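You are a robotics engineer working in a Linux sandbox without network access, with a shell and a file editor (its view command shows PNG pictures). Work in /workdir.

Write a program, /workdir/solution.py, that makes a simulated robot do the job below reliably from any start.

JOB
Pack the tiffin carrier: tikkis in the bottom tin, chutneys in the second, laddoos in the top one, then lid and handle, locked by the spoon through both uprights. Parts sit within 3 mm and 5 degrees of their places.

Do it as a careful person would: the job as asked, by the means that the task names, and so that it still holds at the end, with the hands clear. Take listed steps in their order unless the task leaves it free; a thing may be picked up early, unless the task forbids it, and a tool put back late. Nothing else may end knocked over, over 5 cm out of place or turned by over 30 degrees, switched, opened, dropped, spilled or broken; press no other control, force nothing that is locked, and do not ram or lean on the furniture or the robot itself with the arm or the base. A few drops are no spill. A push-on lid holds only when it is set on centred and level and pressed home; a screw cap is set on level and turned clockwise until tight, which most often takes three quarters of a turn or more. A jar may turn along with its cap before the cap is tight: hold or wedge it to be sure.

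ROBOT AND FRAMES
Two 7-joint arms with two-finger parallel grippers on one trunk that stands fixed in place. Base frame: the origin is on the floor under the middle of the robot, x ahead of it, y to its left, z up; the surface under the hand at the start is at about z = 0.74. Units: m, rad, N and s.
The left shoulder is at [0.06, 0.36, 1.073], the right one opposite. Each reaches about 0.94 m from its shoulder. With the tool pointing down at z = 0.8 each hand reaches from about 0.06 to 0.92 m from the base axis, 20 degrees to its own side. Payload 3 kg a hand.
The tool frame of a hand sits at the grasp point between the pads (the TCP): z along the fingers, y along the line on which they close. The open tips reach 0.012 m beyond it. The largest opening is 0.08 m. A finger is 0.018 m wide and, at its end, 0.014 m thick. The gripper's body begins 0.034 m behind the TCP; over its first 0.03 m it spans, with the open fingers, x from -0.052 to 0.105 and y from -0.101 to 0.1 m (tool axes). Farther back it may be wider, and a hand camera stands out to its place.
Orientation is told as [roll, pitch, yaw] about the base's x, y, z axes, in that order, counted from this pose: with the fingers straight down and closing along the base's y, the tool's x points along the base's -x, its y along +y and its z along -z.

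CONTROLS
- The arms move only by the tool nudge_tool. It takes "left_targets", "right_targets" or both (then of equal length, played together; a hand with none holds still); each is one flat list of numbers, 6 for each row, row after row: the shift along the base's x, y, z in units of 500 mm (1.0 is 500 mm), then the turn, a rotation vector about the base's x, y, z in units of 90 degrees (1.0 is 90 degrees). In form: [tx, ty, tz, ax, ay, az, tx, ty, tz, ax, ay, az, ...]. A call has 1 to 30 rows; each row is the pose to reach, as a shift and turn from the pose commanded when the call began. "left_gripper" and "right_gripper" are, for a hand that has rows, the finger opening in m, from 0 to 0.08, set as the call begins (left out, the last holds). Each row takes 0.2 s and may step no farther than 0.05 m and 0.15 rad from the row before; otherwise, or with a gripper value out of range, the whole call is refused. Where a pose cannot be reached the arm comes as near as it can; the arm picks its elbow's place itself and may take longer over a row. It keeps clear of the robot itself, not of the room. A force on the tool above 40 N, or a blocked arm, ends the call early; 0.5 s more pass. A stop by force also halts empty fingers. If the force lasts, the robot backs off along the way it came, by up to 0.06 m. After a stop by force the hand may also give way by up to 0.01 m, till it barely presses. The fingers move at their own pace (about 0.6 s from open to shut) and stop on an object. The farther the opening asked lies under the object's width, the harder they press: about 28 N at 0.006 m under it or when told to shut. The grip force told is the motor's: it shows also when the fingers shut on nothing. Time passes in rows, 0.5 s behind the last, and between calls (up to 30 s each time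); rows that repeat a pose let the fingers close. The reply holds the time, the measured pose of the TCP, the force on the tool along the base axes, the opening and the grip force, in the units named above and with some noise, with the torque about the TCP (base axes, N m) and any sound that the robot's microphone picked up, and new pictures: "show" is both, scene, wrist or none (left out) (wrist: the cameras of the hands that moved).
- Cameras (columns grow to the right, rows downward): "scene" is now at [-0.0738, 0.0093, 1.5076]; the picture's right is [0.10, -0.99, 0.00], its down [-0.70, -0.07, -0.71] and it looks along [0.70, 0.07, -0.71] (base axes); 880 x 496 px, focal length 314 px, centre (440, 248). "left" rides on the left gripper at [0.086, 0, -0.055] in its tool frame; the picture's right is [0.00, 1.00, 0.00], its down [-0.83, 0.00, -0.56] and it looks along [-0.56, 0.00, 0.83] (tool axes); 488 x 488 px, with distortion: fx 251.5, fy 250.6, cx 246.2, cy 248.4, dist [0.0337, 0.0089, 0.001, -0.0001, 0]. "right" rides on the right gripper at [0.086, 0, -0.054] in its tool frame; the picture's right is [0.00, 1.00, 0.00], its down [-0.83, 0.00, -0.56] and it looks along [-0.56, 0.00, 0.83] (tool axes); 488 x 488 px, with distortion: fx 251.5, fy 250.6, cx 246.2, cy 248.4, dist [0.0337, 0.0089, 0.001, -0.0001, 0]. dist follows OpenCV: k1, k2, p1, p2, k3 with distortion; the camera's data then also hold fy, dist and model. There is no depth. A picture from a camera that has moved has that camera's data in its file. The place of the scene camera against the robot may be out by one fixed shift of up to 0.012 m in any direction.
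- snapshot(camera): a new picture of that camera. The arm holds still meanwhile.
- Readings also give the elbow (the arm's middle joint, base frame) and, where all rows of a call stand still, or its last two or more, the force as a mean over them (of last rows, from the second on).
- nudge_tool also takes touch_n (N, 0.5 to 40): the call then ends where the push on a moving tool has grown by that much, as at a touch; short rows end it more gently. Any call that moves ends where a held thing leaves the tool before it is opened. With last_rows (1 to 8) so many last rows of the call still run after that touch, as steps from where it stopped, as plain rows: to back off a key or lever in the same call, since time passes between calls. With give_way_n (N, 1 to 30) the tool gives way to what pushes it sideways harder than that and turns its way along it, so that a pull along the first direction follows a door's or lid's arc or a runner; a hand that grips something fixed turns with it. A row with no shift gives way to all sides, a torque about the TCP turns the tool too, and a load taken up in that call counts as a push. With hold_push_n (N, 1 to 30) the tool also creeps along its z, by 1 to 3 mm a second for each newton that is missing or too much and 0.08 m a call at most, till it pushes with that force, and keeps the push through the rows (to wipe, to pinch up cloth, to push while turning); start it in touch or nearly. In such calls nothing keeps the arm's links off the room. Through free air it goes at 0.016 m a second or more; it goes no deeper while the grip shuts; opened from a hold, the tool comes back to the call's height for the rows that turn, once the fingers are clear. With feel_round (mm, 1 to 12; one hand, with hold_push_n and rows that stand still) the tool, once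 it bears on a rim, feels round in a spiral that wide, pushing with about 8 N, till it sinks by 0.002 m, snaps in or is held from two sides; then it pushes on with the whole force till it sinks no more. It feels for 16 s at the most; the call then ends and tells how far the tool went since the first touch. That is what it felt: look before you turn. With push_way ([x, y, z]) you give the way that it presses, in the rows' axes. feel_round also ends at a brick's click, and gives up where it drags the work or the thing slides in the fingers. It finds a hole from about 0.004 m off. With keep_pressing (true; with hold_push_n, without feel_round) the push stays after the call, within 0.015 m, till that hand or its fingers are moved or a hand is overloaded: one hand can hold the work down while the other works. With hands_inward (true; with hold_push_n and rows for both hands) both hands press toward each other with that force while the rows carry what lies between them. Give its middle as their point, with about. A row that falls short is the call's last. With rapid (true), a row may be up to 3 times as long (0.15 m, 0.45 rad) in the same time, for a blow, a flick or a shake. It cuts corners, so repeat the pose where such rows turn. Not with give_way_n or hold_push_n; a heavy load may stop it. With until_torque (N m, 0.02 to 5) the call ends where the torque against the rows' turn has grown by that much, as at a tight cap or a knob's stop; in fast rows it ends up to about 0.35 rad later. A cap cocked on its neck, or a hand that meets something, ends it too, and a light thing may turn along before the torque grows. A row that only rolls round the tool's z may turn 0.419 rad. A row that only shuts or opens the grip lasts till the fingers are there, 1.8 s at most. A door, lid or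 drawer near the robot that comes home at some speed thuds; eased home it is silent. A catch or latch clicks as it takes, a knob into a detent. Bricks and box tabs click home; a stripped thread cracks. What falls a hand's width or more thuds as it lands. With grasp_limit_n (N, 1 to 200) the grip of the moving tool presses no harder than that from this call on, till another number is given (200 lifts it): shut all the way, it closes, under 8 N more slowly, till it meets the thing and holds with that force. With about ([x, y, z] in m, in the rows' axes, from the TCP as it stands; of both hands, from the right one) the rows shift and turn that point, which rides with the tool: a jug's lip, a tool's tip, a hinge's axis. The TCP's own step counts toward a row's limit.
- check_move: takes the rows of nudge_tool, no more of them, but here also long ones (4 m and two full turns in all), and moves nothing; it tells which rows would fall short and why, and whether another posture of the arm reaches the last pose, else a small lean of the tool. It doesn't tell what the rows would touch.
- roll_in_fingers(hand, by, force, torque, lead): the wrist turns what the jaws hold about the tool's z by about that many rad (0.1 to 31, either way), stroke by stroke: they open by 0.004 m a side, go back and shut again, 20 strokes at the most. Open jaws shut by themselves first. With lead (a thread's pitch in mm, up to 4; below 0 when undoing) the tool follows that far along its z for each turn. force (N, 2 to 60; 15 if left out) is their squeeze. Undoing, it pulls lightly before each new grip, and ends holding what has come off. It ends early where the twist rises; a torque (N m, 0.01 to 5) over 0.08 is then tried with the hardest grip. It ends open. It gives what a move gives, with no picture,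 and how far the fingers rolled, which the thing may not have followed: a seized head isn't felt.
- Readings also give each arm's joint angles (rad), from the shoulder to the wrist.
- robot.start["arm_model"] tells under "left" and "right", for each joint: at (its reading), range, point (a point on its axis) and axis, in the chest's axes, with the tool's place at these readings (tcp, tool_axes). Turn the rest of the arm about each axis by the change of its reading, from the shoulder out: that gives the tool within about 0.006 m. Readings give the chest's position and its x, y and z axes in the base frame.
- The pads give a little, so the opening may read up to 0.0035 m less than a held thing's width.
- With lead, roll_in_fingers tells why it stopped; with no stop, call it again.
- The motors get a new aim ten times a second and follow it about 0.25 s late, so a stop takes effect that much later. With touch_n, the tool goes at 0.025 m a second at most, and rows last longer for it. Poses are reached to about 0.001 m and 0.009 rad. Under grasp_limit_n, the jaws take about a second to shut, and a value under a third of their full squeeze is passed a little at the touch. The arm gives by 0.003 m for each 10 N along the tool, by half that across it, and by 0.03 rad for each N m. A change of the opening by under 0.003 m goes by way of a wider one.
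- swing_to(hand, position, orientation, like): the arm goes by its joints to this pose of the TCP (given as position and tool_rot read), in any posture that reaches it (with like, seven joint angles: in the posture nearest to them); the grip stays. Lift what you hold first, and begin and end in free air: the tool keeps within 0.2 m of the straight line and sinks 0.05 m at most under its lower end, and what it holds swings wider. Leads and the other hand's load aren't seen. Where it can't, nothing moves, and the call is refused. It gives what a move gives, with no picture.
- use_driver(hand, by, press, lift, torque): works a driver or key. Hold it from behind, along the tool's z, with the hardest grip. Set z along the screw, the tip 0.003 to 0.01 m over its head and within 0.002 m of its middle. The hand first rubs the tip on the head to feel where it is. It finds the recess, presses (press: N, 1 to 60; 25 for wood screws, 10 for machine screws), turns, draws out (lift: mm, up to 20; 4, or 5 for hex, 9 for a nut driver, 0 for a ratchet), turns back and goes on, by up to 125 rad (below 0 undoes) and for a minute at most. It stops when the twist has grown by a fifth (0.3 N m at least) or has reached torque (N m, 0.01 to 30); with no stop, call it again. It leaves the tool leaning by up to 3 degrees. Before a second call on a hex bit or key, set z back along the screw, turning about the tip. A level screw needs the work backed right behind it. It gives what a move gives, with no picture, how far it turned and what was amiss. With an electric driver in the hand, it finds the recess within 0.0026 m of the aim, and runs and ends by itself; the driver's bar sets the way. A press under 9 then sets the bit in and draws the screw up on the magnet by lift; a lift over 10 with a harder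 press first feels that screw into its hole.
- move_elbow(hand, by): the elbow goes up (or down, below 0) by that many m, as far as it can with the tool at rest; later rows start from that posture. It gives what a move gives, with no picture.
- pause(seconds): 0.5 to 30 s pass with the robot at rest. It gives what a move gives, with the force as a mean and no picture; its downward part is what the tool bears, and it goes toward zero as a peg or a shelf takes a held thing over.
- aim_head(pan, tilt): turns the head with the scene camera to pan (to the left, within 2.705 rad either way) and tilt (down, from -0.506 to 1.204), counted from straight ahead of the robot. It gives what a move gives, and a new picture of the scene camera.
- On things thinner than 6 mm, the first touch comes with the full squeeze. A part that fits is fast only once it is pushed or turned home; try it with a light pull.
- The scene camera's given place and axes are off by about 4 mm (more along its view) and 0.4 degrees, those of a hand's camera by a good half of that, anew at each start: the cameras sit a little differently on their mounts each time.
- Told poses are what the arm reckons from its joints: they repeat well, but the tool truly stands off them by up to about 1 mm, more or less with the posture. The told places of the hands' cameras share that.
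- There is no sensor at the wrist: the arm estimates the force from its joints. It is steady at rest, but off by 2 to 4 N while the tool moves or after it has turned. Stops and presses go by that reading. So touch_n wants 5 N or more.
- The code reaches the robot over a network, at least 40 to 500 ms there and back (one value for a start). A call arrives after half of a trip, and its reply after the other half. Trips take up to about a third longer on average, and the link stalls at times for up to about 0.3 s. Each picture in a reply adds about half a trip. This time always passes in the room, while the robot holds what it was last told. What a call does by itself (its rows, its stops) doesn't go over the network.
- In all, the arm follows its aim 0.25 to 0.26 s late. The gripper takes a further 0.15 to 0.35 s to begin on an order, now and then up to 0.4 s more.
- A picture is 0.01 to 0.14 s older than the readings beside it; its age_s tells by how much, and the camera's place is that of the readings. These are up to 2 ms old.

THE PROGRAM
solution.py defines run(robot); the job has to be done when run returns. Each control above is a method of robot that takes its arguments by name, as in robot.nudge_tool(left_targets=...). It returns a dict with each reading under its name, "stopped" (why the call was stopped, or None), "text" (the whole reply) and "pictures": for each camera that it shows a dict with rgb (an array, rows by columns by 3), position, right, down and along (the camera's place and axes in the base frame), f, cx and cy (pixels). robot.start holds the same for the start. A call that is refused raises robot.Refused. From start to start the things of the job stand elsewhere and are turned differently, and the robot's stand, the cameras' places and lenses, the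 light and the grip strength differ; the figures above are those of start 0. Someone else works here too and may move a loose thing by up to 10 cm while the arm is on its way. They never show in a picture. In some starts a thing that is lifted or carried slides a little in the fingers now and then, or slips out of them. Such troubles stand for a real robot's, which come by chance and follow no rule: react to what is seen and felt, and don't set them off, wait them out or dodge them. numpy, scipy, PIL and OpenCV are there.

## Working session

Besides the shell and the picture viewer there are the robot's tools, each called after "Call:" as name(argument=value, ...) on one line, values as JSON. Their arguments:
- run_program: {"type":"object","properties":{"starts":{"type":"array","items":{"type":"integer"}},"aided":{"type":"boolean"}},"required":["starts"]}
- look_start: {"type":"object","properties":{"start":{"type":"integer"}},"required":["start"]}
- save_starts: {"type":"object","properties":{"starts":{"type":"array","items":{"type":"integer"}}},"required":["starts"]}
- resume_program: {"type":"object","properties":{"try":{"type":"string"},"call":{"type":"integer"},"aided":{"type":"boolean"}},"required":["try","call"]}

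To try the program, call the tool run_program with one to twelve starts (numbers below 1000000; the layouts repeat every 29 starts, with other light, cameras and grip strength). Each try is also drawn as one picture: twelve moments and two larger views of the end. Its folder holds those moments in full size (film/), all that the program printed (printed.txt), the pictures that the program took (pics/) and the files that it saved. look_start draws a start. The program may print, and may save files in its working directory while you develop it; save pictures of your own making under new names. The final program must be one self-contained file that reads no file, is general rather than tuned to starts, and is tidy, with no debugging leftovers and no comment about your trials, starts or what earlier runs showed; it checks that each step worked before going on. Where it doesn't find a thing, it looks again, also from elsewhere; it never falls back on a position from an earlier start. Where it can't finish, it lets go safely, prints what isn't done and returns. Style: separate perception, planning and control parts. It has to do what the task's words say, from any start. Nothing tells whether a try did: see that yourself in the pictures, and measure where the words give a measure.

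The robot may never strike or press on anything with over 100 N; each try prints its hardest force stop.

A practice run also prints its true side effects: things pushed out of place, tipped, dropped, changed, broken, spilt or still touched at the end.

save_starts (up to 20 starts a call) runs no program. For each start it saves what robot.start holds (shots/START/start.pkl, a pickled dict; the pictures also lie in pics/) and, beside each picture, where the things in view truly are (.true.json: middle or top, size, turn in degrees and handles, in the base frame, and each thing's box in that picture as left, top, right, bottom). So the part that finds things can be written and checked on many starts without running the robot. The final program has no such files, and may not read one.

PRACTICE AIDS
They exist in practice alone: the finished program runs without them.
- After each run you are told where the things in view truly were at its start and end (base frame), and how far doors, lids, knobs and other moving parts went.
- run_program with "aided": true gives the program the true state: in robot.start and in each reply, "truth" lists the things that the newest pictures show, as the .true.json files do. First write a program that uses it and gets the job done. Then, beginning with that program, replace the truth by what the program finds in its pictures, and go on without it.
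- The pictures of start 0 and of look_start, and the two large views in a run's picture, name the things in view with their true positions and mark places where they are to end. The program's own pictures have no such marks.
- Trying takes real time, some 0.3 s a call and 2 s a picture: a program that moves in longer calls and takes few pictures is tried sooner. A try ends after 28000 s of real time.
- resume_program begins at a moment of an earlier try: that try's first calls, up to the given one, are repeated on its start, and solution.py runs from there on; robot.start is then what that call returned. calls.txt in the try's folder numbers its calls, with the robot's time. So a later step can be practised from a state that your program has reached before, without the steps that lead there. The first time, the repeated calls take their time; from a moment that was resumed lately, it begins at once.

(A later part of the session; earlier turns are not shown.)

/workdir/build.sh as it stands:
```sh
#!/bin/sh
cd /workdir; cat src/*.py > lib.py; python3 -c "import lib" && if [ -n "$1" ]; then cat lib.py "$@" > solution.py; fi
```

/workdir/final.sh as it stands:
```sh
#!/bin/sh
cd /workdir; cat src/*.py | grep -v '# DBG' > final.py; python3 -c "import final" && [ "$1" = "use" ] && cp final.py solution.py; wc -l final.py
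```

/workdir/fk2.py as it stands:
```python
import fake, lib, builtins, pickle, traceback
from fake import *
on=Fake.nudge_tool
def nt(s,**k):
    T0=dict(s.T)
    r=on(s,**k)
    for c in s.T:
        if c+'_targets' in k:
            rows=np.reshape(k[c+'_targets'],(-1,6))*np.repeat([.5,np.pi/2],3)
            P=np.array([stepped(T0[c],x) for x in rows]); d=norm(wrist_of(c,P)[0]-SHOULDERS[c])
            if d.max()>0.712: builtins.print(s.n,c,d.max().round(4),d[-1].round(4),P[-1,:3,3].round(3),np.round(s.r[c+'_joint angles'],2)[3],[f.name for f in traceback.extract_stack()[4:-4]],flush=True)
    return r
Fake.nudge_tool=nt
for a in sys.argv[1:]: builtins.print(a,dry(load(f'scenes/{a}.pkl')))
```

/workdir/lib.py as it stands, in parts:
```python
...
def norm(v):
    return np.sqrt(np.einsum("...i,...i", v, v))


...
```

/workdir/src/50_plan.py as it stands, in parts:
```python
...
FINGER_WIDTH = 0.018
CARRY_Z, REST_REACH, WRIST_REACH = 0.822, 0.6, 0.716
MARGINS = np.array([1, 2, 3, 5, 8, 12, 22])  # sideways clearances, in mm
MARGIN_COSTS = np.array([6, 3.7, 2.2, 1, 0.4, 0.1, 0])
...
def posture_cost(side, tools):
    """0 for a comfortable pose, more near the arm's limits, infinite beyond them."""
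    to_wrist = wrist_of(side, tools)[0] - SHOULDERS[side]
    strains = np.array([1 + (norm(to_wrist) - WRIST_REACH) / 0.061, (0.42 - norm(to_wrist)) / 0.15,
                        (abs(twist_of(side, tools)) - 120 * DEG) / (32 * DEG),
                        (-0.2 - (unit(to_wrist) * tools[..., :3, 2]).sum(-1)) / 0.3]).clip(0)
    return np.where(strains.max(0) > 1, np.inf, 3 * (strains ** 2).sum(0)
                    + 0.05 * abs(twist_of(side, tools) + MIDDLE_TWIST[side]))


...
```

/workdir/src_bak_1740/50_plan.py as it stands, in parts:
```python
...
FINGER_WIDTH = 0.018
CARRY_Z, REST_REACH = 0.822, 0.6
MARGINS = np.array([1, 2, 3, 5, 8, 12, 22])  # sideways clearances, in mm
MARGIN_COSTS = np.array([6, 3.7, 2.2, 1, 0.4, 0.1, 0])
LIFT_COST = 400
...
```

```bash
cd /workdir && python3 - <<'E'
p='src/50_plan.py'; s=open(p).read()
s=s.replace('''    strains = np.array([1 + (norm(to_wrist) - WRIST_REACH) / 0.061, (0.42''','''    stretch = np.hypot(norm(to_wrist[..., :2]), np.maximum(abs(to_wrist[..., 2]), WRIST_RISE))
    strains = np.array([1 + (stretch - WRIST_REACH) / 0.061, (0.42''')
s=s.replace("CARRY_Z, REST_REACH, WRIST_REACH = 0.822, 0.6, 0.716\n","CARRY_Z, REST_REACH = 0.822, 0.6\nWRIST_REACH, WRIST_RISE = 0.716, 0.11  # from the shoulder; the rise is that over the carrier\n")
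open(p,'w').write(s)
E
./build.sh && grep -n '.\{101,\}' src/50_plan.py; (python3 fk2.py 2 0 4 6 8 10 12 14 16 18 20 22 24 26 28 > o1.txt 2>&1 & python3 fk2.py 1 3 5 7 9 11 13 15 17 19 21 23 25 27 > o2.txt 2>&1; wait); cut -c1-200 o1.txt o2.txt | grep -v '^  '
```

```text
Still running in the background as job /tmp/bash_jobs.1000/7a12f79bcb9c (pid 22473).
```

```bash
cd /workdir && cut -c1-200 o1.txt o2.txt | grep -v '^  '
```

```text
154 right 0.7134 0.7132 [0.682 0.129 1.012] 0.73 ['fill_tin', 'inspect', 'look_at', 'travel', 'go']
155 right 0.7134 0.6473 [0.586 0.177 1.033] 1.36 ['fill_tin', 'inspect', 'look_at', 'travel', 'go']
2 292 calls 105s frame [0.652 0.146] left [] short [] lim [1.63 0.37 1.75 0.4  1.47 0.18 0.5 ] sw 25 elbow -0.39 wrist -0.48 wall -0.71 swings 7
0 268 calls 79s frame [0.61  0.044] left [] short [] lim [1.79 0.58 1.96 0.36 1.54 0.49 0.33] sw 37 elbow -0.43 wrist -0.61 wall -0.83 swings 13
116 right 0.716 0.716 [ 0.851 -0.042  0.786] 0.64 ['fill_tin', 'pack', 'take', 'grip', 'f2', 'feel']
117 right 0.716 0.716 [ 0.851 -0.042  0.786] 0.64 ['fill_tin', 'pack', 'take', 'grip']
118 right 0.7152 0.7117 [ 0.851 -0.042  0.816] 0.74 ['fill_tin', 'pack', 'take', 'go']
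4 259 calls 95s frame [0.606 0.094] left [] short [] lim [1.52 0.33 1.84 0.29 1.88 0.4  0.35] sw 23 elbow -0.40 wrist -0.50 wall -0.72 swings 11
6 254 calls 101s frame [0.636 0.036] left [] short [] lim [1.67 0.5  1.99 0.43 1.84 0.47 0.4 ] sw 25 elbow -0.42 wrist -0.56 wall -0.78 swings 8
8 279 calls 117s frame [0.64  0.204] left [] short [] lim [1.8  0.41 2.07 0.32 1.4  0.57 0.45] sw 28 elbow -0.37 wrist -0.38 wall -0.61 swings 7
249 right 0.7149 0.7149 [0.636 0.192 1.112] 0.69 ['add_part', 'inspect', 'look_at', 'travel', 'go']
281 right 0.7159 0.7159 [0.636 0.192 1.115] 0.66 ['add_part', 'inspect', 'look_at', 'travel', 'go']
282 right 0.7126 0.6757 [0.57  0.223 1.033] 1.15 ['add_part', 'inspect', 'look_at', 'travel', 'go']
287 right 0.7159 0.7159 [0.636 0.192 1.115] 0.66 ['add_part', 'centre_spoon', 'inspect', 'look_at', 'travel', 'go']
288 right 0.7126 0.6757 [0.57  0.223 1.033] 1.15 ['add_part', 'centre_spoon', 'inspect', 'look_at', 'travel', 'go']
10 289 calls 116s frame [0.636 0.192] left [] short [] lim [1.67 0.31 1.93 0.31 1.39 0.4  0.51] sw 25 elbow -0.39 wrist -0.39 wall -0.61 swings 7
12 260 calls 92s frame [0.686 0.027] left [] short [] lim [1.79 0.4  2.11 0.51 1.83 0.57 0.53] sw 25 elbow -0.40 wrist -0.58 wall -0.81 swings 5
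219 right 0.7145 0.7145 [0.689 0.098 1.05 ] 0.7 ['add_part', 'inspect', 'look_at', 'travel', 'go']
251 right 0.7152 0.7152 [0.689 0.098 1.053] 0.68 ['add_part', 'inspect', 'look_at', 'travel', 'go']
257 right 0.7152 0.7152 [0.689 0.098 1.053] 0.68 ['add_part', 'centre_spoon', 'inspect', 'look_at', 'travel', 'go']
1 269 calls 87s frame [0.626 0.128] left [] short [] lim [0.65 0.48 0.86 0.32 1.39 0.52 0.42] sw 26 elbow -0.39 wrist -0.44 wall -0.67 swings 6
3 268 calls 88s frame [0.624 0.112] left [] short [] lim [1.61 0.41 1.61 0.33 1.42 0.13 0.43] sw 25 elbow -0.39 wrist -0.48 wall -0.71 swings 6
5 264 calls 98s frame [0.596 0.082] left [] short [] lim [1.56 0.43 1.74 0.28 1.93 0.29 0.33] sw 33 elbow -0.40 wrist -0.54 wall -0.77 swings 7
7 281 calls 112s frame [0.634 0.088] left [] short [] lim [1.73 0.39 1.93 0.38 1.67 0.47 0.43] sw 30 elbow -0.39 wrist -0.49 wall -0.71 swings 7
9 266 calls 104s frame [0.626 0.134] left [] short [] lim [1.59 0.5  1.95 0.33 1.19 0.23 0.43] sw 23 elbow -0.40 wrist -0.48 wall -0.71 swings 7
11 267 calls 97s frame [0.592 0.094] left [] short [] lim [1.61 0.52 1.98 0.25 1.9  0.39 0.38] sw 28 elbow -0.41 wrist -0.53 wall -0.76 swings 9
13 268 calls 107s frame [ 0.666 -0.   ] left [] short [] lim [1.68 0.43 1.93 0.52 1.83 0.51 0.47] sw 30 elbow -0.43 wrist -0.59 wall -0.82 swings 6
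240 right 0.7149 0.7149 [0.636 0.192 1.112] 0.69 ['add_part', 'inspect', 'look_at', 'travel', 'go']
272 right 0.7159 0.7159 [0.636 0.192 1.115] 0.66 ['add_part', 'inspect', 'look_at', 'travel', 'go']
273 right 0.7126 0.6757 [0.57  0.223 1.033] 1.14 ['add_part', 'inspect', 'look_at', 'travel', 'go']
278 right 0.7159 0.7159 [0.636 0.192 1.115] 0.66 ['add_part', 'centre_spoon', 'inspect', 'look_at', 'travel', 'go']
279 right 0.7126 0.6757 [0.57  0.223 1.033] 1.14 ['add_part', 'centre_spoon', 'inspect', 'look_at', 'travel', 'go']
15 280 calls 108s frame [0.636 0.192] left [] short [] lim [1.78 0.44 1.75 0.3  1.39 0.61 0.34] sw 25 elbow -0.37 wrist -0.38 wall -0.61 swings 6
17 281 calls 115s frame [0.636 0.186] left [] short [] lim [1.67 0.48 1.67 0.3  1.39 0.38 0.21] sw 26 elbow -0.37 wrist -0.39 wall -0.61 swings 8
19 260 calls 88s frame [0.619 0.182] left [] short [] lim [1.77 0.48 2.15 0.33 1.45 0.4  0.41] sw 28 elbow -0.38 wrist -0.43 wall -0.65 swings 6
21 left 0.7143 0.7143 [0.879 0.017 0.778] 0.66 ['stand_frame', 'make_room', 'park', 'move', 'take', 'grip', 'f2', 'feel']
22 left 0.7143 0.7143 [0.879 0.017 0.778] 0.66 ['stand_frame', 'make_room', 'park', 'move', 'take', 'grip']
23 left 0.713 0.7068 [0.879 0.017 0.808] 0.8 ['stand_frame', 'make_room', 'park', 'move', 'take', 'go']
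```

```bash
cd /workdir && cut -c1-150 o1.txt o2.txt | grep calls; grep -h "^[0-9]* \(left\|right\)" o1.txt o2.txt | awk '$3>0.7165' | cut -c1-200; grep -A1 -h "^2 .* calls" o1.txt | tail -1; grep -c Trouble o1.txt o2.txt; ./final.sh use; grep -n '.\{101,\}' final.py; python3 unused.py
```

```text
2 292 calls 105s frame [0.652 0.146] left [] short [] lim [1.63 0.37 1.75 0.4  1.47 0.18 0.5 ] sw 25 elbow -0.39 wrist -0.48 wall -0.71 swings 7
0 268 calls 79s frame [0.61  0.044] left [] short [] lim [1.79 0.58 1.96 0.36 1.54 0.49 0.33] sw 37 elbow -0.43 wrist -0.61 wall -0.83 swings 13
4 259 calls 95s frame [0.606 0.094] left [] short [] lim [1.52 0.33 1.84 0.29 1.88 0.4  0.35] sw 23 elbow -0.40 wrist -0.50 wall -0.72 swings 11
6 254 calls 101s frame [0.636 0.036] left [] short [] lim [1.67 0.5  1.99 0.43 1.84 0.47 0.4 ] sw 25 elbow -0.42 wrist -0.56 wall -0.78 swings 8
8 279 calls 117s frame [0.64  0.204] left [] short [] lim [1.8  0.41 2.07 0.32 1.4  0.57 0.45] sw 28 elbow -0.37 wrist -0.38 wall -0.61 swings 7
10 289 calls 116s frame [0.636 0.192] left [] short [] lim [1.67 0.31 1.93 0.31 1.39 0.4  0.51] sw 25 elbow -0.39 wrist -0.39 wall -0.61 swings 7
12 260 calls 92s frame [0.686 0.027] left [] short [] lim [1.79 0.4  2.11 0.51 1.83 0.57 0.53] sw 25 elbow -0.40 wrist -0.58 wall -0.81 swings 5
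14 259 calls 93s frame [0.648 0.122] left [] short [] lim [1.74 0.48 1.8  0.38 1.52 0.52 0.45] sw 26 elbow -0.39 wrist -0.45 wall -0.68 swings 7
16 264 calls 91s frame [0.632 0.08 ] left [] short [] lim [1.76 0.43 1.94 0.38 1.82 0.08 0.42] sw 20 elbow -0.39 wrist -0.49 wall -0.72 swings 7
18 311 calls 151s frame [0.608 0.114] left [] short [] lim [1.57 0.49 1.81 0.28 1.35 0.4  0.41] sw 31 elbow -0.45 wrist -0.48 wall -0.71 swings 10
20 256 calls 89s frame [0.634 0.08 ] left [] short [] lim [1.64 0.51 2.02 0.41 1.83 0.45 0.42] sw 29 elbow -0.42 wrist -0.54 wall -0.77 swings 6
22 267 calls 96s frame [0.63  0.084] left [] short [] lim [1.44 0.52 1.55 0.37 1.68 0.3  0.41] sw 24 elbow -0.40 wrist -0.49 wall -0.72 swings 7
24 268 calls 86s frame [0.616 0.064] left [] short [(248, 'left', np.float64(0.002))] lim [1.61 0.4  1.93 0.36 1.86 0.42 0.37] sw 21 elbow -0.41 wrist
26 275 calls 114s frame [0.616 0.084] left [] short [] lim [1.65 0.45 1.87 0.31 1.6  0.21 0.38] sw 21 elbow -0.38 wrist -0.49 wall -0.71 swings 7
28 253 calls 63s frame [0.604 0.128] left ['spoon'] short [] lim [1.67 0.42 1.73 0.46 2.07 0.17 0.47] sw 22 elbow -0.39 wrist -0.48 wall -0.71 swings 
1 269 calls 87s frame [0.626 0.128] left [] short [] lim [0.65 0.48 0.86 0.32 1.39 0.52 0.42] sw 26 elbow -0.39 wrist -0.44 wall -0.67 swings 6
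3 268 calls 88s frame [0.624 0.112] left [] short [] lim [1.61 0.41 1.61 0.33 1.42 0.13 0.43] sw 25 elbow -0.39 wrist -0.48 wall -0.71 swings 6
5 264 calls 98s frame [0.596 0.082] left [] short [] lim [1.56 0.43 1.74 0.28 1.93 0.29 0.33] sw 33 elbow -0.40 wrist -0.54 wall -0.77 swings 7
7 281 calls 112s frame [0.634 0.088] left [] short [] lim [1.73 0.39 1.93 0.38 1.67 0.47 0.43] sw 30 elbow -0.39 wrist -0.49 wall -0.71 swings 7
9 266 calls 104s frame [0.626 0.134] left [] short [] lim [1.59 0.5  1.95 0.33 1.19 0.23 0.43] sw 23 elbow -0.40 wrist -0.48 wall -0.71 swings 7
11 267 calls 97s frame [0.592 0.094] left [] short [] lim [1.61 0.52 1.98 0.25 1.9  0.39 0.38] sw 28 elbow -0.41 wrist -0.53 wall -0.76 swings 9
13 268 calls 107s frame [ 0.666 -0.   ] left [] short [] lim [1.68 0.43 1.93 0.52 1.83 0.51 0.47] sw 30 elbow -0.43 wrist -0.59 wall -0.82 swings 6
15 280 calls 108s frame [0.636 0.192] left [] short [] lim [1.78 0.44 1.75 0.3  1.39 0.61 0.34] sw 25 elbow -0.37 wrist -0.38 wall -0.61 swings 6
17 281 calls 115s frame [0.636 0.186] left [] short [] lim [1.67 0.48 1.67 0.3  1.39 0.38 0.21] sw 26 elbow -0.37 wrist -0.39 wall -0.61 swings 8
19 260 calls 88s frame [0.619 0.182] left [] short [] lim [1.77 0.48 2.15 0.33 1.45 0.4  0.41] sw 28 elbow -0.38 wrist -0.43 wall -0.65 swings 6
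21 293 calls 117s frame [0.616 0.134] left [] short [] lim [0.76 0.25 0.92 0.28 1.33 0.43 0.42] sw 51 elbow -0.38 wrist -0.43 wall -0.66 swings 11
23 263 calls 98s frame [ 0.66 -0.  ] left [] short [] lim [1.57 0.5  1.83 0.51 1.83 0.38 0.45] sw 17 elbow -0.41 wrist -0.58 wall -0.81 swings 8
25 285 calls 109s frame [0.608 0.116] left [] short [] lim [1.54 0.37 1.79 0.28 1.35 0.47 0.07] sw 37 elbow -0.42 wrist -0.48 wall -0.71 swings 11
27 275 calls 101s frame [0.638 0.036] left [] short [] lim [1.66 0.45 2.01 0.43 1.89 0.44 0.41] sw 23 elbow -0.42 wrist -0.54 wall -0.77 swings 9
   fram l c0.8 l0 | tin l c0.0 l0 | tikk l c9.6 l11 d6 | tikk r c9.5 l11 d6 | tikk r c0.7 l11 | tikk l c10.0 l14 d5 | tikk r c5.4 l40 | tikk l c10.1 l14 d5 | tin l c0.1 l0 | mint l c7.3 l18 d4 | tama r c4.3 l36 | tama r c8.6 l12 d12 | tin l c0.1 l0 | ladd r c3.7 l27 | ladd r c4.6 l18 | ladd r c5.8 l18 d2 | ladd l c4.3 l18 d2 | lid l c0.8 l10 | hand r c0.5 l15 | spoo r c3.1 l16 | spoo r c0.6 l0
o1.txt:1
o2.txt:0
2534 final.py
def run
name far_edges 631
default distinct lever
default __init__ wall
```

```bash
cd /workdir && grep -n "far_edges" final.py; grep -n "def distinct" -A3 final.py; grep -n "distinct(" final.py; grep -n "wall=" final.py; cmp final.py solution.py && echo same
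```

```text
631:    far_edges = edges
748:    def far_edges(self, eye):
1066:    model = shape.far_edges if shaded else shape.edges
414:def distinct(poses, count, apart, lever=0.07):
415-    """The first few poses that differ from one another."""
416-    kept = []
417-    for pose in poses[:400]:
414:def distinct(poses, count, apart, lever=0.07):
950:    starts = distinct(rank_poses(shape.edges, grid, views, most=60), 3, 0.006)
1024:            starts += distinct(rank_poses(shape.edges, grid, views, most=60), 3, 0.006)
1069:    starts = distinct(rank_poses(model, grid, views, blockers=blockers), 3 if faint else 1, 0.002)
1097:    starts = distinct(rank_poses(model, grid, views, 2.0, blockers, 70), 3, 0.003)
1110:        starts = distinct(rank_poses(shape.edges, grid, views, blockers=blockers), 5, 0.003)
561:    def __init__(self, radius, low, high, floor, wall=0.0):
same
```

Call:
run_program(starts=[290,291,294,295,296,297])

```text
start 290: the program ran to its end; ended at 888 s after 425 calls; force stops 0; side effects: none; picture: runs/040_start290/film.png
truly, at the start (base frame, m): tiffin frame middle [0.842, 0.015, 0.824], turned -8.0 degrees; tiffin tin middle [0.632, 0.208, 0.776], turned -90.0 degrees; tiffin tin middle [0.624, 0.426, 0.776], turned 149.0 degrees; tiffin tin middle [0.797, 0.208, 0.776], turned -90.0 degrees; shallow tiffin lid middle [0.838, 0.402, 0.761], turned 169.0 degrees; fried tikki middle [0.585, -0.031, 0.748], turned 8.0 degrees; laddoo middle [0.645, -0.052, 0.756], turned 9.0 degrees; fried tikki middle [0.589, -0.213, 0.76], turned -132.0 degrees; laddoo middle [0.66, -0.252, 0.768], turned -83.0 degrees; fried tikki middle [0.596, -0.337, 0.76], turned 17.0 degrees; laddoo middle [0.669, -0.328, 0.768], turned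 -83.0 degrees; fried tikki middle [0.605, -0.412, 0.76], turned 67.0 degrees; laddoo middle [0.667, -0.386, 0.768], turned 32.0 degrees; mint chutney middle [0.757, -0.131, 0.768], turned -138.0 degrees; tamarind chutney middle [0.844, -0.157, 0.768], turned -77.0 degrees; carrying handle middle [0.751, -0.325, 0.787], turned -83.0 degrees
truly, at the end (base frame, m): tiffin frame middle [0.615, 0.044, 0.824], turned -90.0 degrees; tiffin tin middle [0.615, 0.045, 0.851], turned -89.0 degrees; tiffin tin middle [0.615, 0.044, 0.767], turned 73.0 degrees; tiffin tin middle [0.615, 0.044, 0.809], turned -135.0 degrees; shallow tiffin lid middle [0.615, 0.045, 0.878], turned 172.0 degrees; carrying handle middle [0.616, 0.045, 0.91], turned -90.0 degrees; locking spoon middle [0.615, 0.021, 0.889], turned -90.0 degrees; tin board middle [0.715, 0.29, 0.746], turned -90.0 degrees; food board middle [0.711, -0.285, 0.752], turned -83.0 degrees
The carrier is packed and locked.

start 291: the program ran to its end; ended at 948 s after 464 calls; force stops 0; side effects: none; picture: runs/040_start291/film.png
truly, at the start (base frame, m): tiffin frame middle [0.627, 0.173, 0.824], turned -86.0 degrees; tiffin tin middle [0.626, 0.357, 0.776], turned -92.0 degrees; tiffin tin middle [0.622, 0.608, 0.774], turned -79.0 degrees; tiffin tin middle [0.791, 0.352, 0.776], turned -92.0 degrees; shallow tiffin lid middle [0.853, 0.55, 0.761], turned -145.0 degrees; fried tikki middle [0.557, -0.014, 0.757], turned 164.0 degrees; laddoo middle [0.657, -0.014, 0.768], turned 97.0 degrees; fried tikki middle [0.604, -0.087, 0.76], turned -39.0 degrees; laddoo middle [0.675, -0.108, 0.768], turned 166.0 degrees; fried tikki middle [0.604, -0.163, 0.76], turned 11.0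 degrees; laddoo middle [0.677, -0.162, 0.768], turned -89.0 degrees; fried tikki middle [0.605, -0.239, 0.76], turned 61.0 degrees; laddoo middle [0.678, -0.238, 0.768], turned -89.0 degrees; mint chutney middle [0.768, -0.013, 0.768], turned -96.0 degrees; tamarind chutney middle [0.879, 0.122, 0.756], turned 137.0 degrees; carrying handle middle [0.759, -0.168, 0.787], turned -89.0 degrees
truly, at the end (base frame, m): tiffin frame middle [0.613, 0.127, 0.824], turned -90.0 degrees; tiffin tin middle [0.614, 0.128, 0.851], turned -135.0 degrees; tiffin tin middle [0.614, 0.128, 0.809], turned -175.0 degrees; tiffin tin middle [0.613, 0.128, 0.767], turned -161.0 degrees; shallow tiffin lid middle [0.613, 0.129, 0.878], turned -139.0 degrees; carrying handle middle [0.614, 0.127, 0.91], turned -89.0 degrees; locking spoon middle [0.615, 0.104, 0.889], turned -89.0 degrees; food board middle [0.724, -0.123, 0.752], turned -89.0 degrees
Trouble: the tikki is not in the fingers
The carrier is packed and locked.

start 294: the program ran to its end; ended at 770 s after 382 calls; force stops 0; side effects: none; picture: runs/040_start294/film.png
truly, at the start (base frame, m): tiffin frame middle [0.637, 0.139, 0.824], turned 12.0 degrees; tiffin tin middle [0.633, 0.316, 0.776], turned -90.0 degrees; tiffin tin middle [0.6, 0.561, 0.776], turned 16.0 degrees; tiffin tin middle [0.798, 0.316, 0.776], turned -90.0 degrees; shallow tiffin lid middle [0.796, 0.525, 0.761], turned 154.0 degrees; fried tikki middle [0.595, -0.038, 0.76], turned 20.0 degrees; laddoo middle [0.662, -0.051, 0.768], turned 139.0 degrees; fried tikki middle [0.581, -0.139, 0.76], turned -39.0 degrees; laddoo middle [0.654, -0.138, 0.768], turned -89.0 degrees; fried tikki middle [0.582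, -0.215, 0.76], turned 11.0 degrees; laddoo middle [0.639, -0.223, 0.768], turned -91.0 degrees; fried tikki middle [0.522, -0.317, 0.748], turned -2.0 degrees; laddoo middle [0.656, -0.29, 0.768], turned -89.0 degrees; mint chutney middle [0.741, -0.023, 0.768], turned 69.0 degrees; tamarind chutney middle [0.853, -0.042, 0.768], turned 96.0 degrees; carrying handle middle [0.737, -0.22, 0.787], turned -89.0 degrees
truly, at the end (base frame, m): tiffin frame middle [0.598, 0.095, 0.824], turned 90.0 degrees; tiffin tin middle [0.598, 0.095, 0.851], turned -124.0 degrees; tiffin tin middle [0.598, 0.096, 0.767], turned -77.0 degrees; tiffin tin middle [0.598, 0.095, 0.809], turned -154.0 degrees; shallow tiffin lid middle [0.597, 0.096, 0.878], turned 124.0 degrees; carrying handle middle [0.598, 0.094, 0.91], turned -90.0 degrees; locking spoon middle [0.598, 0.071, 0.889], turned -91.0 degrees; food board middle [0.702, -0.176, 0.752], turned -89.0 degrees; tin board middle [0.716, 0.399, 0.746], turned -90.0 degrees
The carrier is packed and locked.

start 295: the program ran to its end; ended at 831 s after 396 calls; force stops 0; side effects: none; picture: runs/040_start295/film.png
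truly, at the start (base frame, m): tiffin frame middle [0.791, 0.052, 0.824], turned -82.0 degrees; tiffin tin middle [0.638, 0.246, 0.776], turned -86.0 degrees; tiffin tin middle [0.641, 0.479, 0.776], turned 13.0 degrees; tiffin tin middle [0.802, 0.259, 0.776], turned -86.0 degrees; shallow tiffin lid middle [0.824, 0.429, 0.761], turned -152.0 degrees; fried tikki middle [0.609, -0.022, 0.748], turned -66.0 degrees; laddoo middle [0.652, -0.095, 0.768], turned -178.0 degrees; fried tikki middle [0.596, -0.173, 0.76], turned -45.0 degrees; laddoo middle [0.669, -0.179, 0.768], turned -95.0 degrees; fried tikki middle [0.59, -0.248, 0.76], turned 5.0 degrees; laddoo middle [0.662, -0.254, 0.768], turned -95.0 degrees; fried tikki middle [0.583, -0.324, 0.76], turned 55.0 degrees; laddoo middle [0.656, -0.33, 0.768], turned -95.0 degrees; mint chutney middle [0.755, -0.096, 0.768], turned -95.0 degrees; tamarind chutney middle [0.859, -0.114, 0.768], turned -128.0 degrees; carrying handle middle [0.743, -0.268, 0.787], turned -95.0 degrees
truly, at the end (base frame, m): tiffin frame middle [0.599, 0.085, 0.824], turned -90.0 degrees; tiffin tin middle [0.599, 0.085, 0.851], turned -77.0 degrees; tiffin tin middle [0.6, 0.086, 0.767], turned -71.0 degrees; tiffin tin middle [0.6, 0.086, 0.809], turned -141.0 degrees; shallow tiffin lid middle [0.599, 0.085, 0.878], turned -161.0 degrees; carrying handle middle [0.599, 0.085, 0.91], turned -90.0 degrees; locking spoon middle [0.599, 0.061, 0.889], turned -89.0 degrees; food board middle [0.712, -0.22, 0.752], turned -95.0 degrees; tin board middle [0.714, 0.335, 0.746], turned -86.0 degrees
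The carrier is packed and locked.

start 296: the program ran to its end; ended at 907 s after 450 calls; force stops 0; side effects: none; picture: runs/040_start296/film.png
truly, at the start (base frame, m): tiffin frame middle [0.821, 0.054, 0.824], turned -110.0 degrees; tiffin tin middle [0.621, 0.249, 0.776], turned -87.0 degrees; tiffin tin middle [0.605, 0.488, 0.776], turned -11.0 degrees; tiffin tin middle [0.786, 0.259, 0.776], turned -87.0 degrees; shallow tiffin lid middle [0.807, 0.489, 0.761], turned -45.0 degrees; fried tikki middle [0.532, -0.108, 0.754], turned -38.0 degrees; laddoo middle [0.612, -0.09, 0.768], turned 81.0 degrees; fried tikki middle [0.592, -0.205, 0.76], turned -37.0 degrees; laddoo middle [0.665, -0.201, 0.768], turned -87.0 degrees; fried tikki middle [0.597, -0.281, 0.76], turned 13.0 degrees; laddoo middle [0.67, -0.277, 0.768], turned -87.0 degrees; fried tikki middle [0.55, -0.389, 0.755], turned 75.0 degrees; laddoo middle [0.674, -0.353, 0.768], turned -87.0 degrees; mint chutney middle [0.739, -0.107, 0.768], turned -87.0 degrees; tamarind chutney middle [0.821, -0.102, 0.768], turned -87.0 degrees; carrying handle middle [0.752, -0.279, 0.787], turned -87.0 degrees
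truly, at the end (base frame, m): tiffin frame middle [0.635, 0.036, 0.824], turned -90.0 degrees; tiffin tin middle [0.636, 0.036, 0.851], turned -132.0 degrees; tiffin tin middle [0.636, 0.037, 0.767], turned -95.0 degrees; tiffin tin middle [0.636, 0.037, 0.809], turned -152.0 degrees; shallow tiffin lid middle [0.635, 0.036, 0.878], turned -68.0 degrees; carrying handle middle [0.636, 0.036, 0.91], turned -89.0 degrees; locking spoon middle [0.636, 0.012, 0.889], turned -89.0 degrees; food board middle [0.714, -0.236, 0.752], turned -87.0 degrees; tin board middle [0.699, 0.336, 0.746], turned -87.0 degrees
Trouble: the left arm was stopped in row 8 (left hand): the held thing left the tool; the commanded pose is now the measured one
The carrier is packed and locked.

start 297: the program ran to its end; ended at 853 s after 429 calls; force stops 0; side effects: none; picture: runs/040_start297/film.png
truly, at the start (base frame, m): tiffin frame middle [0.695, 0.161, 0.824], turned -82.0 degrees; tiffin tin middle [0.614, 0.347, 0.776], turned -93.0 degrees; tiffin tin middle [0.602, 0.608, 0.773], turned -72.0 degrees; tiffin tin middle [0.779, 0.337, 0.776], turned -93.0 degrees; shallow tiffin lid middle [0.85, 0.519, 0.761], turned 110.0 degrees; fried tikki middle [0.556, -0.026, 0.756], turned 92.0 degrees; laddoo middle [0.675, -0.053, 0.768], turned -93.0 degrees; fried tikki middle [0.575, -0.112, 0.76], turned 119.0 degrees; laddoo middle [0.671, -0.129, 0.768], turned -93.0 degrees; fried tikki middle [0.547, -0.187, 0.756], turned -128.0 degrees; laddoo middle [0.666, -0.205, 0.768], turned -93.0 degrees; fried tikki middle [0.599, -0.312, 0.76], turned -92.0 degrees; laddoo middle [0.662, -0.28, 0.768], turned -93.0 degrees; mint chutney middle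 [0.754, -0.007, 0.768], turned -110.0 degrees; tamarind chutney middle [0.857, 0.04, 0.756], turned -16.0 degrees; carrying handle middle [0.747, -0.216, 0.787], turned -93.0 degrees
truly, at the end (base frame, m): tiffin frame middle [0.598, 0.094, 0.824], turned -93.0 degrees; tiffin tin middle [0.598, 0.096, 0.851], turned -144.0 degrees; tiffin tin middle [0.598, 0.096, 0.767], turned -168.0 degrees; tiffin tin middle [0.598, 0.096, 0.809], turned -169.0 degrees; shallow tiffin lid middle [0.597, 0.095, 0.878], turned 144.0 degrees; carrying handle middle [0.598, 0.094, 0.91], turned -93.0 degrees; locking spoon middle [0.597, 0.071, 0.889], turned -93.0 degrees; food board middle [0.715, -0.169, 0.752], turned -93.0 degrees
The carrier is packed and locked.
```

```bash
cd /workdir; cat st1.py; cat dev.py; ls runs/040_start290; ls runs/040_start290/pics | wc -l; ls runs/040_start290/pics | head -5; cat runs/040_start290/pics/$(ls runs/040_start290/pics | grep json | sed -n 20p); head -c 600 runs/040_start290/calls.txt; grep -n "MENU = " -A8 src/30_shapes.py src/40_find.py
```

```text
import glob,re,sys,numpy as np
P={'tikki':[(a*24,b*24) for a in(1,-1) for b in(1,-1)],'laddoo':[(a*23.5,b*23.5) for a in(1,-1) for b in(1,-1)],'mint chutney':[(29,0)],'tamarind chutney':[(-29,0)]}
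for n in sys.argv[1:]:
  for d in sorted(glob.glob(f'runs/{int(n):03d}_*')):
    last={}
    try: T=open(d+'/printed.txt').read()
    except: continue
    for l in T.splitlines():
        m=re.search(r'packed (\[\(.*)',l)
        if m:
            L=eval(m.group(1)); last[L[0][0].split()[-1]]=L
    o={k:[round(float(min(np.hypot(p[0]-x,p[1]-y) for x,y in P[nm])),1) for nm,p,t in L] for k,L in last.items()}
    print(d[5:],' '.join(f"{k[:3]} {len(v)}:{max(v)}{'!!' if max(v)>3 else ''}" for k,v in o.items()), 'slides',len(re.findall('slide ',T)), re.findall(r'take \w+ chutney.*?drop (\S+)',T))
from lib import *
import lib, json, glob, pickle, os, time
from vw import grid
np.set_printoptions(precision=4,suppress=True,linewidth=160)
def pic(path):
    j=json.load(open(path[:-4]+'.json')); j['rgb']=cv2.imread(path)[...,::-1]; return j
def startd(s): return pickle.load(open(f'shots/{s}/start.pkl','rb'))
def tool_of(d,c): return make_pose(d[c+'_position'],Rotation.from_euler('xyz',d[c+'_tool_rot']).as_matrix()@TOOL_DOWN)
def oldview(name,opening=0.0799,cal=True):
    if not name.endswith('.png'):
        r,n=name.split('/'); name=glob.glob(f'runs/{r}_*/pics/{n}*.png')[0]
    side=name[:-4].split('_')[-1]; d=startd(1)
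    mount=inverse(tool_of(d,side))@View(d['pictures'][side]).told
    v=View(pic(name),None,opening); v.tool=v.told@inverse(mount); v.side=side
    if cal: v.correct(pickle.load(open('delta1.pkl','rb'))[side])
    return v
def draw(v,edges_list,s=2,box=None,pad=15):
    im=cv2.resize(v.rgb[...,::-1],None,fx=s,fy=s,interpolation=cv2.INTER_CUBIC); allp=[]
    for k,e in enumerate(edges_list):
        if len(e)==0: continue
        uv=v.project(e[:,:3]); allp.append(uv)
        for u in uv: cv2.circle(im,tuple(np.round(((u+0.5)*s-0.5)*4).astype(int)),3,[(0,0,255),(0,255,0),(255,0,255),(255,255,0),(0,255,255)][k%5],-1,cv2.LINE_AA,2)
    if box=='auto' and allp:
        p=np.vstack(allp); lo=np.clip(p.min(0)-pad,0,v.size-10); hi=np.clip(p.max(0)+pad,10,v.size); box=[*lo,*hi]
    if box is not None and box!='auto':
        b=(np.array(box)*s).astype(int); im=im[b[1]:b[3],b[0]:b[2]]
    return np.ascontiguousarray(im)

def rundir(r):
    if os.path.isdir(str(r)): return r
    n,s=str(r).split('/') if '/' in str(r) else (str(r),'*')
    return sorted(glob.glob(f'runs/{int(n):03d}_start{s}'))[0]
class Run:
    def __init__(s,r,cal=True,ncal=6):
        s.dir=rundir(r); s.log=pickle.load(open(s.dir+'/log.pkl','rb')); s.shots={}; rd={}
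        files={c:sorted(glob.glob(f'{s.dir}/pics/*_{c}.png'),key=lambda p:int(os.path.basename(p).split('_')[0])) for c in('left','right','scene')}
        s.readings=[]; s.mount={}
        for c in files: files[c]=files[c][max(0,len(files[c])-sum(c in (e[2].get('pictures') or {}) for e in s.log)):]
        for k,(name,kw,rep) in enumerate(s.log):
            rd={**rd,**rep}; s.readings.append(rd)
            for c,p in (rep.get('pictures') or {}).items():
                f=files[c].pop(0) if files[c] else None
                if c!='scene':
                    told=camera_pose(p)
                    if k==0: s.mount[c]=inverse(tool_of(rd,c))@told
                    s.shots[k,c]=(f,p,told@inverse(s.mount[c]),rd[c+'_width'])
        s.err={'left':np.zeros(6),'right':np.zeros(6)}
        if cal:
            f=s.dir+'/mount.pkl'
            if not os.path.exists(f): pickle.dump({c:calibrate_mount([s.view(*k) for k in s.shots if k[1]==c][:ncal]) for c in s.err},open(f,'wb'))
            s.err=pickle.load(open(f,'rb'))
    def view(s,k,c=None):
        c=c or [b for a,b in s.shots if a==k][0]
        f,p,tool,w=s.shots[k,c]; sh=(s.readings[k][c+'_position']-tool[:3,3])*(k>15); v=View({**p,'position':p['position']+sh,'rgb':cv2.imread(f)[...,::-1]},shifted(tool,sh),w); v.side=c; v.k=k; v.file=f; v.correct(s.err[c]); return v
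    def views(s,last=10**9): return [s.view(*k) for k in s.shots if k[0]<=last]
    def truth(s,last=10**9):
        out=[]
        for name,kw,rep in s.log[:last+1]:
            for t in rep.get('truth') or []:
                if not any(o['name']==t['name'] and norm(np.array(o['centre'])-t['centre'])<0.012 for o in out): out.append(t)
        return out
SURVEYS=[0,2,5,10,11,13,17,18,21,25]
def ortho(v,z,x=(0.45,1.05),y=(-0.55,0.8),res=0.002,img=None):
    gx,gy=np.meshgrid(np.arange(x[1],x[0],-res),np.arange(y[1],y[0],-res),indexing='ij')
    P=np.dstack([gx,gy,np.full(gx.shape,z)]); px=v.project(P)
    return v.sample(v.rgb if img is None else img,px), v.sample(v.free,px)>250
def calls(R,a,b,side=None):
    for k in range(a,min(b+1,len(R.log))):
        n,kw,rep=R.log[k]; rd=R.readings[k]
        s=side or ('left' if 'left_targets' in kw or kw.get('camera')=='left' else 'right')
        print(k,n[:5],s[0],*[f"{a.split('_')[-1 if 'grip' in a or 'targ' in a else 0][:5]}={(round(b,4) if isinstance(b,float) else b) if 'targets' not in a else len(b)//6}" for a,b in kw.items() if a!='camera'],rd[s+'_position'],rd[s+'_tool_rot'],'w',rd[s+'_width'],rd[s+'_finger_force'],'F',rd[s+'_force'],(rep.get('stopped') or rep.get('refused') or '')[:80],rep.get('sound') or '')
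calls.txt
film
film.png
pics
printed.txt
solution.py
272
000_left.json
000_left.png
000_right.json
000_right.png
000_scene.json
{"position": [0.7572, -0.0692, 0.9222], "right": [-0.986, 0.1664, 0.0018], "down": [0.0768, 0.4453, 0.892], "along": [0.1476, 0.8798, -0.4519], "f": 251.5, "cx": 246.2, "cy": 248.4, "fy": 250.6, "dist": [0.0337, 0.0089, 0.001, -0.0001, 0], "model": "radial", "age_s": 0.048}1 1.9 s nudge_tool
2 2.1 s snapshot
3 2.4 s snapshot
4 5.1 s nudge_tool
5 5.3 s snapshot
6 5.7 s snapshot
7 8.1 s nudge_tool
8 8.3 s snapshot
9 8.7 s snapshot
10 11.2 s nudge_tool
11 11.4 s snapshot
12 11.7 s snapshot
13 14.4 s nudge_tool
14 14.6 s snapshot
15 14.9 s snapshot
16 48.6 s nudge_tool
17 51.7 s nudge_tool
18 51.9 s snapshot
19 53.6 s nudge_tool
20 55.9 s nudge_tool
21 59.7 s nudge_tool
22 61.5 s nudge_tool
23 61.7 s snapshot
24 65.3 s nudge_tool
25 65.5 s snapshot
26 68.1 s nudge_tool
27 69.6 s nudge_tool
28 71.7 s nudge_tool
29 71.9 s snapshot
30 74.3 s nudge_tool
31 74.5 s snapshsrc/30_shapes.py:260:MENU = [{TIKKI: 0.024 * SQUARE},  # per tin: its food, and the food's places as the card shows them
src/30_shapes.py-261-        {MINT: [(0.029, 0.0)], TAMARIND: [(-0.029, 0.0)]},
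src/30_shapes.py-262-        {LADDOO: 0.0235 * SQUARE}]
src/30_shapes.py-263-
src/30_shapes.py-264-
src/30_shapes.py-265-class Thing:
src/30_shapes.py-266-    """A shape at a pose."""
src/30_shapes.py-267-
src/30_shapes.py-268-    def __init__(self, shape, pose):
```

View /workdir/runs/040_start296/film.png

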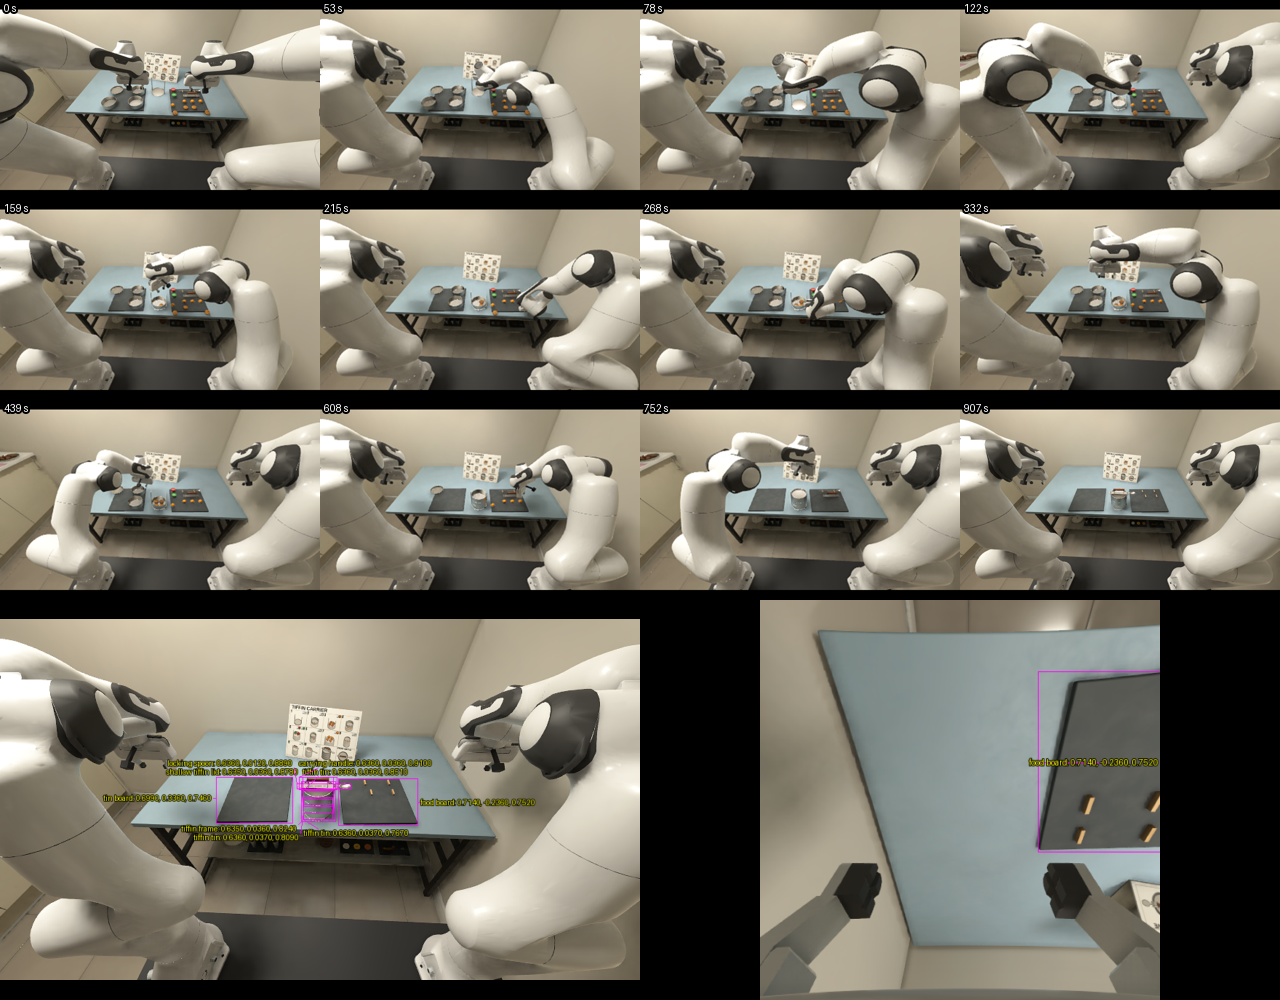

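```bash
cd /workdir; cmp final.py solution.py && echo same; grep -n "def count_packed" -A22 src/40_find.py; grep -n "class Scene" -A45 src/40_find.py; grep -n "def find_uprights" -A22 src/40_find.py; cat vw.py | head -20; ls runs/040_start290/pics | grep png | head -20 | tr '\n' ' '; grep -n "def seat" -A8 src/30_shapes.py
```

```text
same
410:    def count_packed(self, overlay):
411-        """Finds the food in the top tin."""
412-        tin, floor = self.stack[-1], self.tin_floor()[2, 3]
413-        wanted = {shape: len(places) for shape, places in self.menu().items()}
414-        inside, walls = ~away_from([tin], TIN_RADIUS), [self.frame, tin]
415-        self.packed = find_food(overlay, wanted, floor + 0.006, walls, inside, least=0.45)
416-        for food in self.packed:
417-            resting_z = floor + food.shape.height / 2
418-            flat = Thing(food.shape, level_pose((*food.position[:2], resting_z)))
419-            toppled = food.shape is not TIKKI and tilt_of(food.pose) > 50 * DEG
420-            if (not toppled and food.position[2] < resting_z + 0.009
421-                    and follow(flat, overlay.views, walls, FLAT, shaded=True)):
422-                food.pose = flat.pose
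423-        if MINT in wanted:
424-            self.packed += self.find_lost_pot(overlay, [floor], inside)
425-        print("packed", [(f.shape.name, (apply(inverse(self.tin_floor()), f.position) * 1e3).round(1).tolist(), round(tilt_of(f.pose) / DEG)) for f in self.packed])  # DBG
426-
427-    def move_carrier(self, pose):
428-        """Gives the frame a new pose; what it holds goes along."""
429-        change = pose @ inverse(self.frame.pose)
430-        for thing in self.stack + self.packed:
431-            thing.pose = change @ thing.pose
432-        self.frame.pose = pose
344:class Scene:
345-    """Everything on the table: the carrier as far as it is built, and what lies about."""
346-
347-    def __init__(self):
348-        self.frame = None
349-        self.stack = []  # the parts that are known to sit in the frame
350-        self.packed = []  # the food in the top tin
351-        self.loose, self.furnishings = [], []
352-
353-    def find_all(self, views):
354-        """Finds the carrier and the loose things anew. Tells whether the frame was seen."""
355-        overlay, level = Overlay(views), len(self.stack)
356-        pose = find_frame(overlay, self.stack, self.frame)
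357-        if pose is None:
358-            return False
359-        self.frame = self.frame or Thing(FRAME, pose)
360-        self.move_carrier(pose)
361-        self.loose = find_on_stack(self, nearest_views(views, seat(self.frame, level)[:3, 3], 6))
362-        self.loose += find_vessels(overlay, self.missing(TIN, LID), self.blockers(),
363-                                   ticks(TABLE_Z, MAT_Z, 0.007), where=away_from([self.frame], 0.1))
364-        if len(self.furnishings) <= len(MATS):
365-            self.furnishings = []
366-            self.furnishings = find_furnishings(overlay, self.things)
367-        heights = TABLE_Z + np.arange(0.006, max(0.07, SEAT_HEIGHTS[level] + 0.04), 0.009)
368-        for turns in (LEANING, STEEP):
369-            if any(self.missing(TIN, LID).values()):
370-                self.loose += find_vessels(self.unexplained(views), self.missing(TIN, LID),
371-                                           self.blockers(), heights, turns)
372-        blockers = self.blockers()
373-        wanted = {shape: len(places) for menu in MENU[max(0, level - 1):]
374-                  for shape, places in menu.items()}
375-        outside = away_from(self.stack, TIN_RADIUS)
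376-        self.loose += find_food(overlay, wanted, MAT_Z, blockers, outside)
377-        for shape, count in self.missing(HANDLE, SPOON).items():
378-            self.loose += find_tool(overlay, shape, blockers, [REST_Z]) if count else []
379-        for shape, heights, rolls in FALLEN_TOOLS:
380-            if self.missing(shape)[shape]:
381-                self.loose += find_tool(self.unexplained(views), shape, blockers, heights, rolls)
382-        self.loose += self.find_lost_pot(overlay, [TABLE_Z, MAT_Z], outside)
383-        for thing in self.loose:
384-            self.rest(thing)
385-        return True
386-
387-    def unexplained(self, views):
388-        """What the views show in the working area besides the things that have been found."""
389-        return Overlay(views, self.things, self.working_area(-0.025) & self.level_ground(0.012))
400:    def find_uprights(self, views, top):
401-        """Measures the frame beside its topmost part, just measured. Tells whether it is there."""
402-        tips, top_pose = Thing(FRAME_TOP, self.frame.pose.copy()), top.pose
403-        if flat_distance(tips.pose, top_pose) < 0.008:
404-            tips.pose[:2, 3] = top_pose[:2, 3]
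405-        if found := follow(tips, views, self.blockers(self.frame), STANDING_FLAT):
406-            self.move_carrier(levelled(tips.pose, TABLE_Z))
407-            top.pose = top_pose
408-        return found
409-
410-    def count_packed(self, overlay):
411-        """Finds the food in the top tin."""
412-        tin, floor = self.stack[-1], self.tin_floor()[2, 3]
413-        wanted = {shape: len(places) for shape, places in self.menu().items()}
414-        inside, walls = ~away_from([tin], TIN_RADIUS), [self.frame, tin]
415-        self.packed = find_food(overlay, wanted, floor + 0.006, walls, inside, least=0.45)
416-        for food in self.packed:
417-            resting_z = floor + food.shape.height / 2
418-            flat = Thing(food.shape, level_pose((*food.position[:2], resting_z)))
419-            toppled = food.shape is not TIKKI and tilt_of(food.pose) > 50 * DEG
420-            if (not toppled and food.position[2] < resting_z + 0.009
421-                    and follow(flat, overlay.views, walls, FLAT, shaded=True)):
422-                food.pose = flat.pose
import sys, cv2, numpy as np
def crop(path, box=None, s=2):
    im=cv2.imread(path)
    if box: im=im[box[1]:box[3],box[0]:box[2]]
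    return cv2.resize(im,None,fx=s,fy=s,interpolation=cv2.INTER_CUBIC)
def grid(ims,n):
    h=max(i.shape[0] for i in ims); w=max(i.shape[1] for i in ims)
    rows=(len(ims)+n-1)//n
    G=np.zeros((rows*h,n*w,3),np.uint8)
    for k,i in enumerate(ims): G[k//n*h:k//n*h+i.shape[0],k%n*w:k%n*w+i.shape[1]]=i
    return G
if __name__=='__main__':
    out=sys.argv[1]; n=int(sys.argv[2]); s=float(sys.argv[3]); ims=[]
    for a in sys.argv[4:]:
        p=a.split(':'); im=crop(p[0],[int(x) for x in p[1].split(',')] if len(p)>1 else None,s)
        cv2.putText(im,p[0].split('/')[-1][:-4],(3,12),0,0.4,(0,255,255),1); ims.append(im)
    cv2.imwrite(out,grid(ims,n))
000_left.png 000_right.png 000_scene.png 002_left.png 003_right.png 006_left.png 007_right.png 009_left.png 010_right.png 013_left.png 014_right.png 016_left.png 017_right.png 021_right.png 028_right.png 031_right.png 036_right.png 038_right.png 041_right.png 047_right.png 
```

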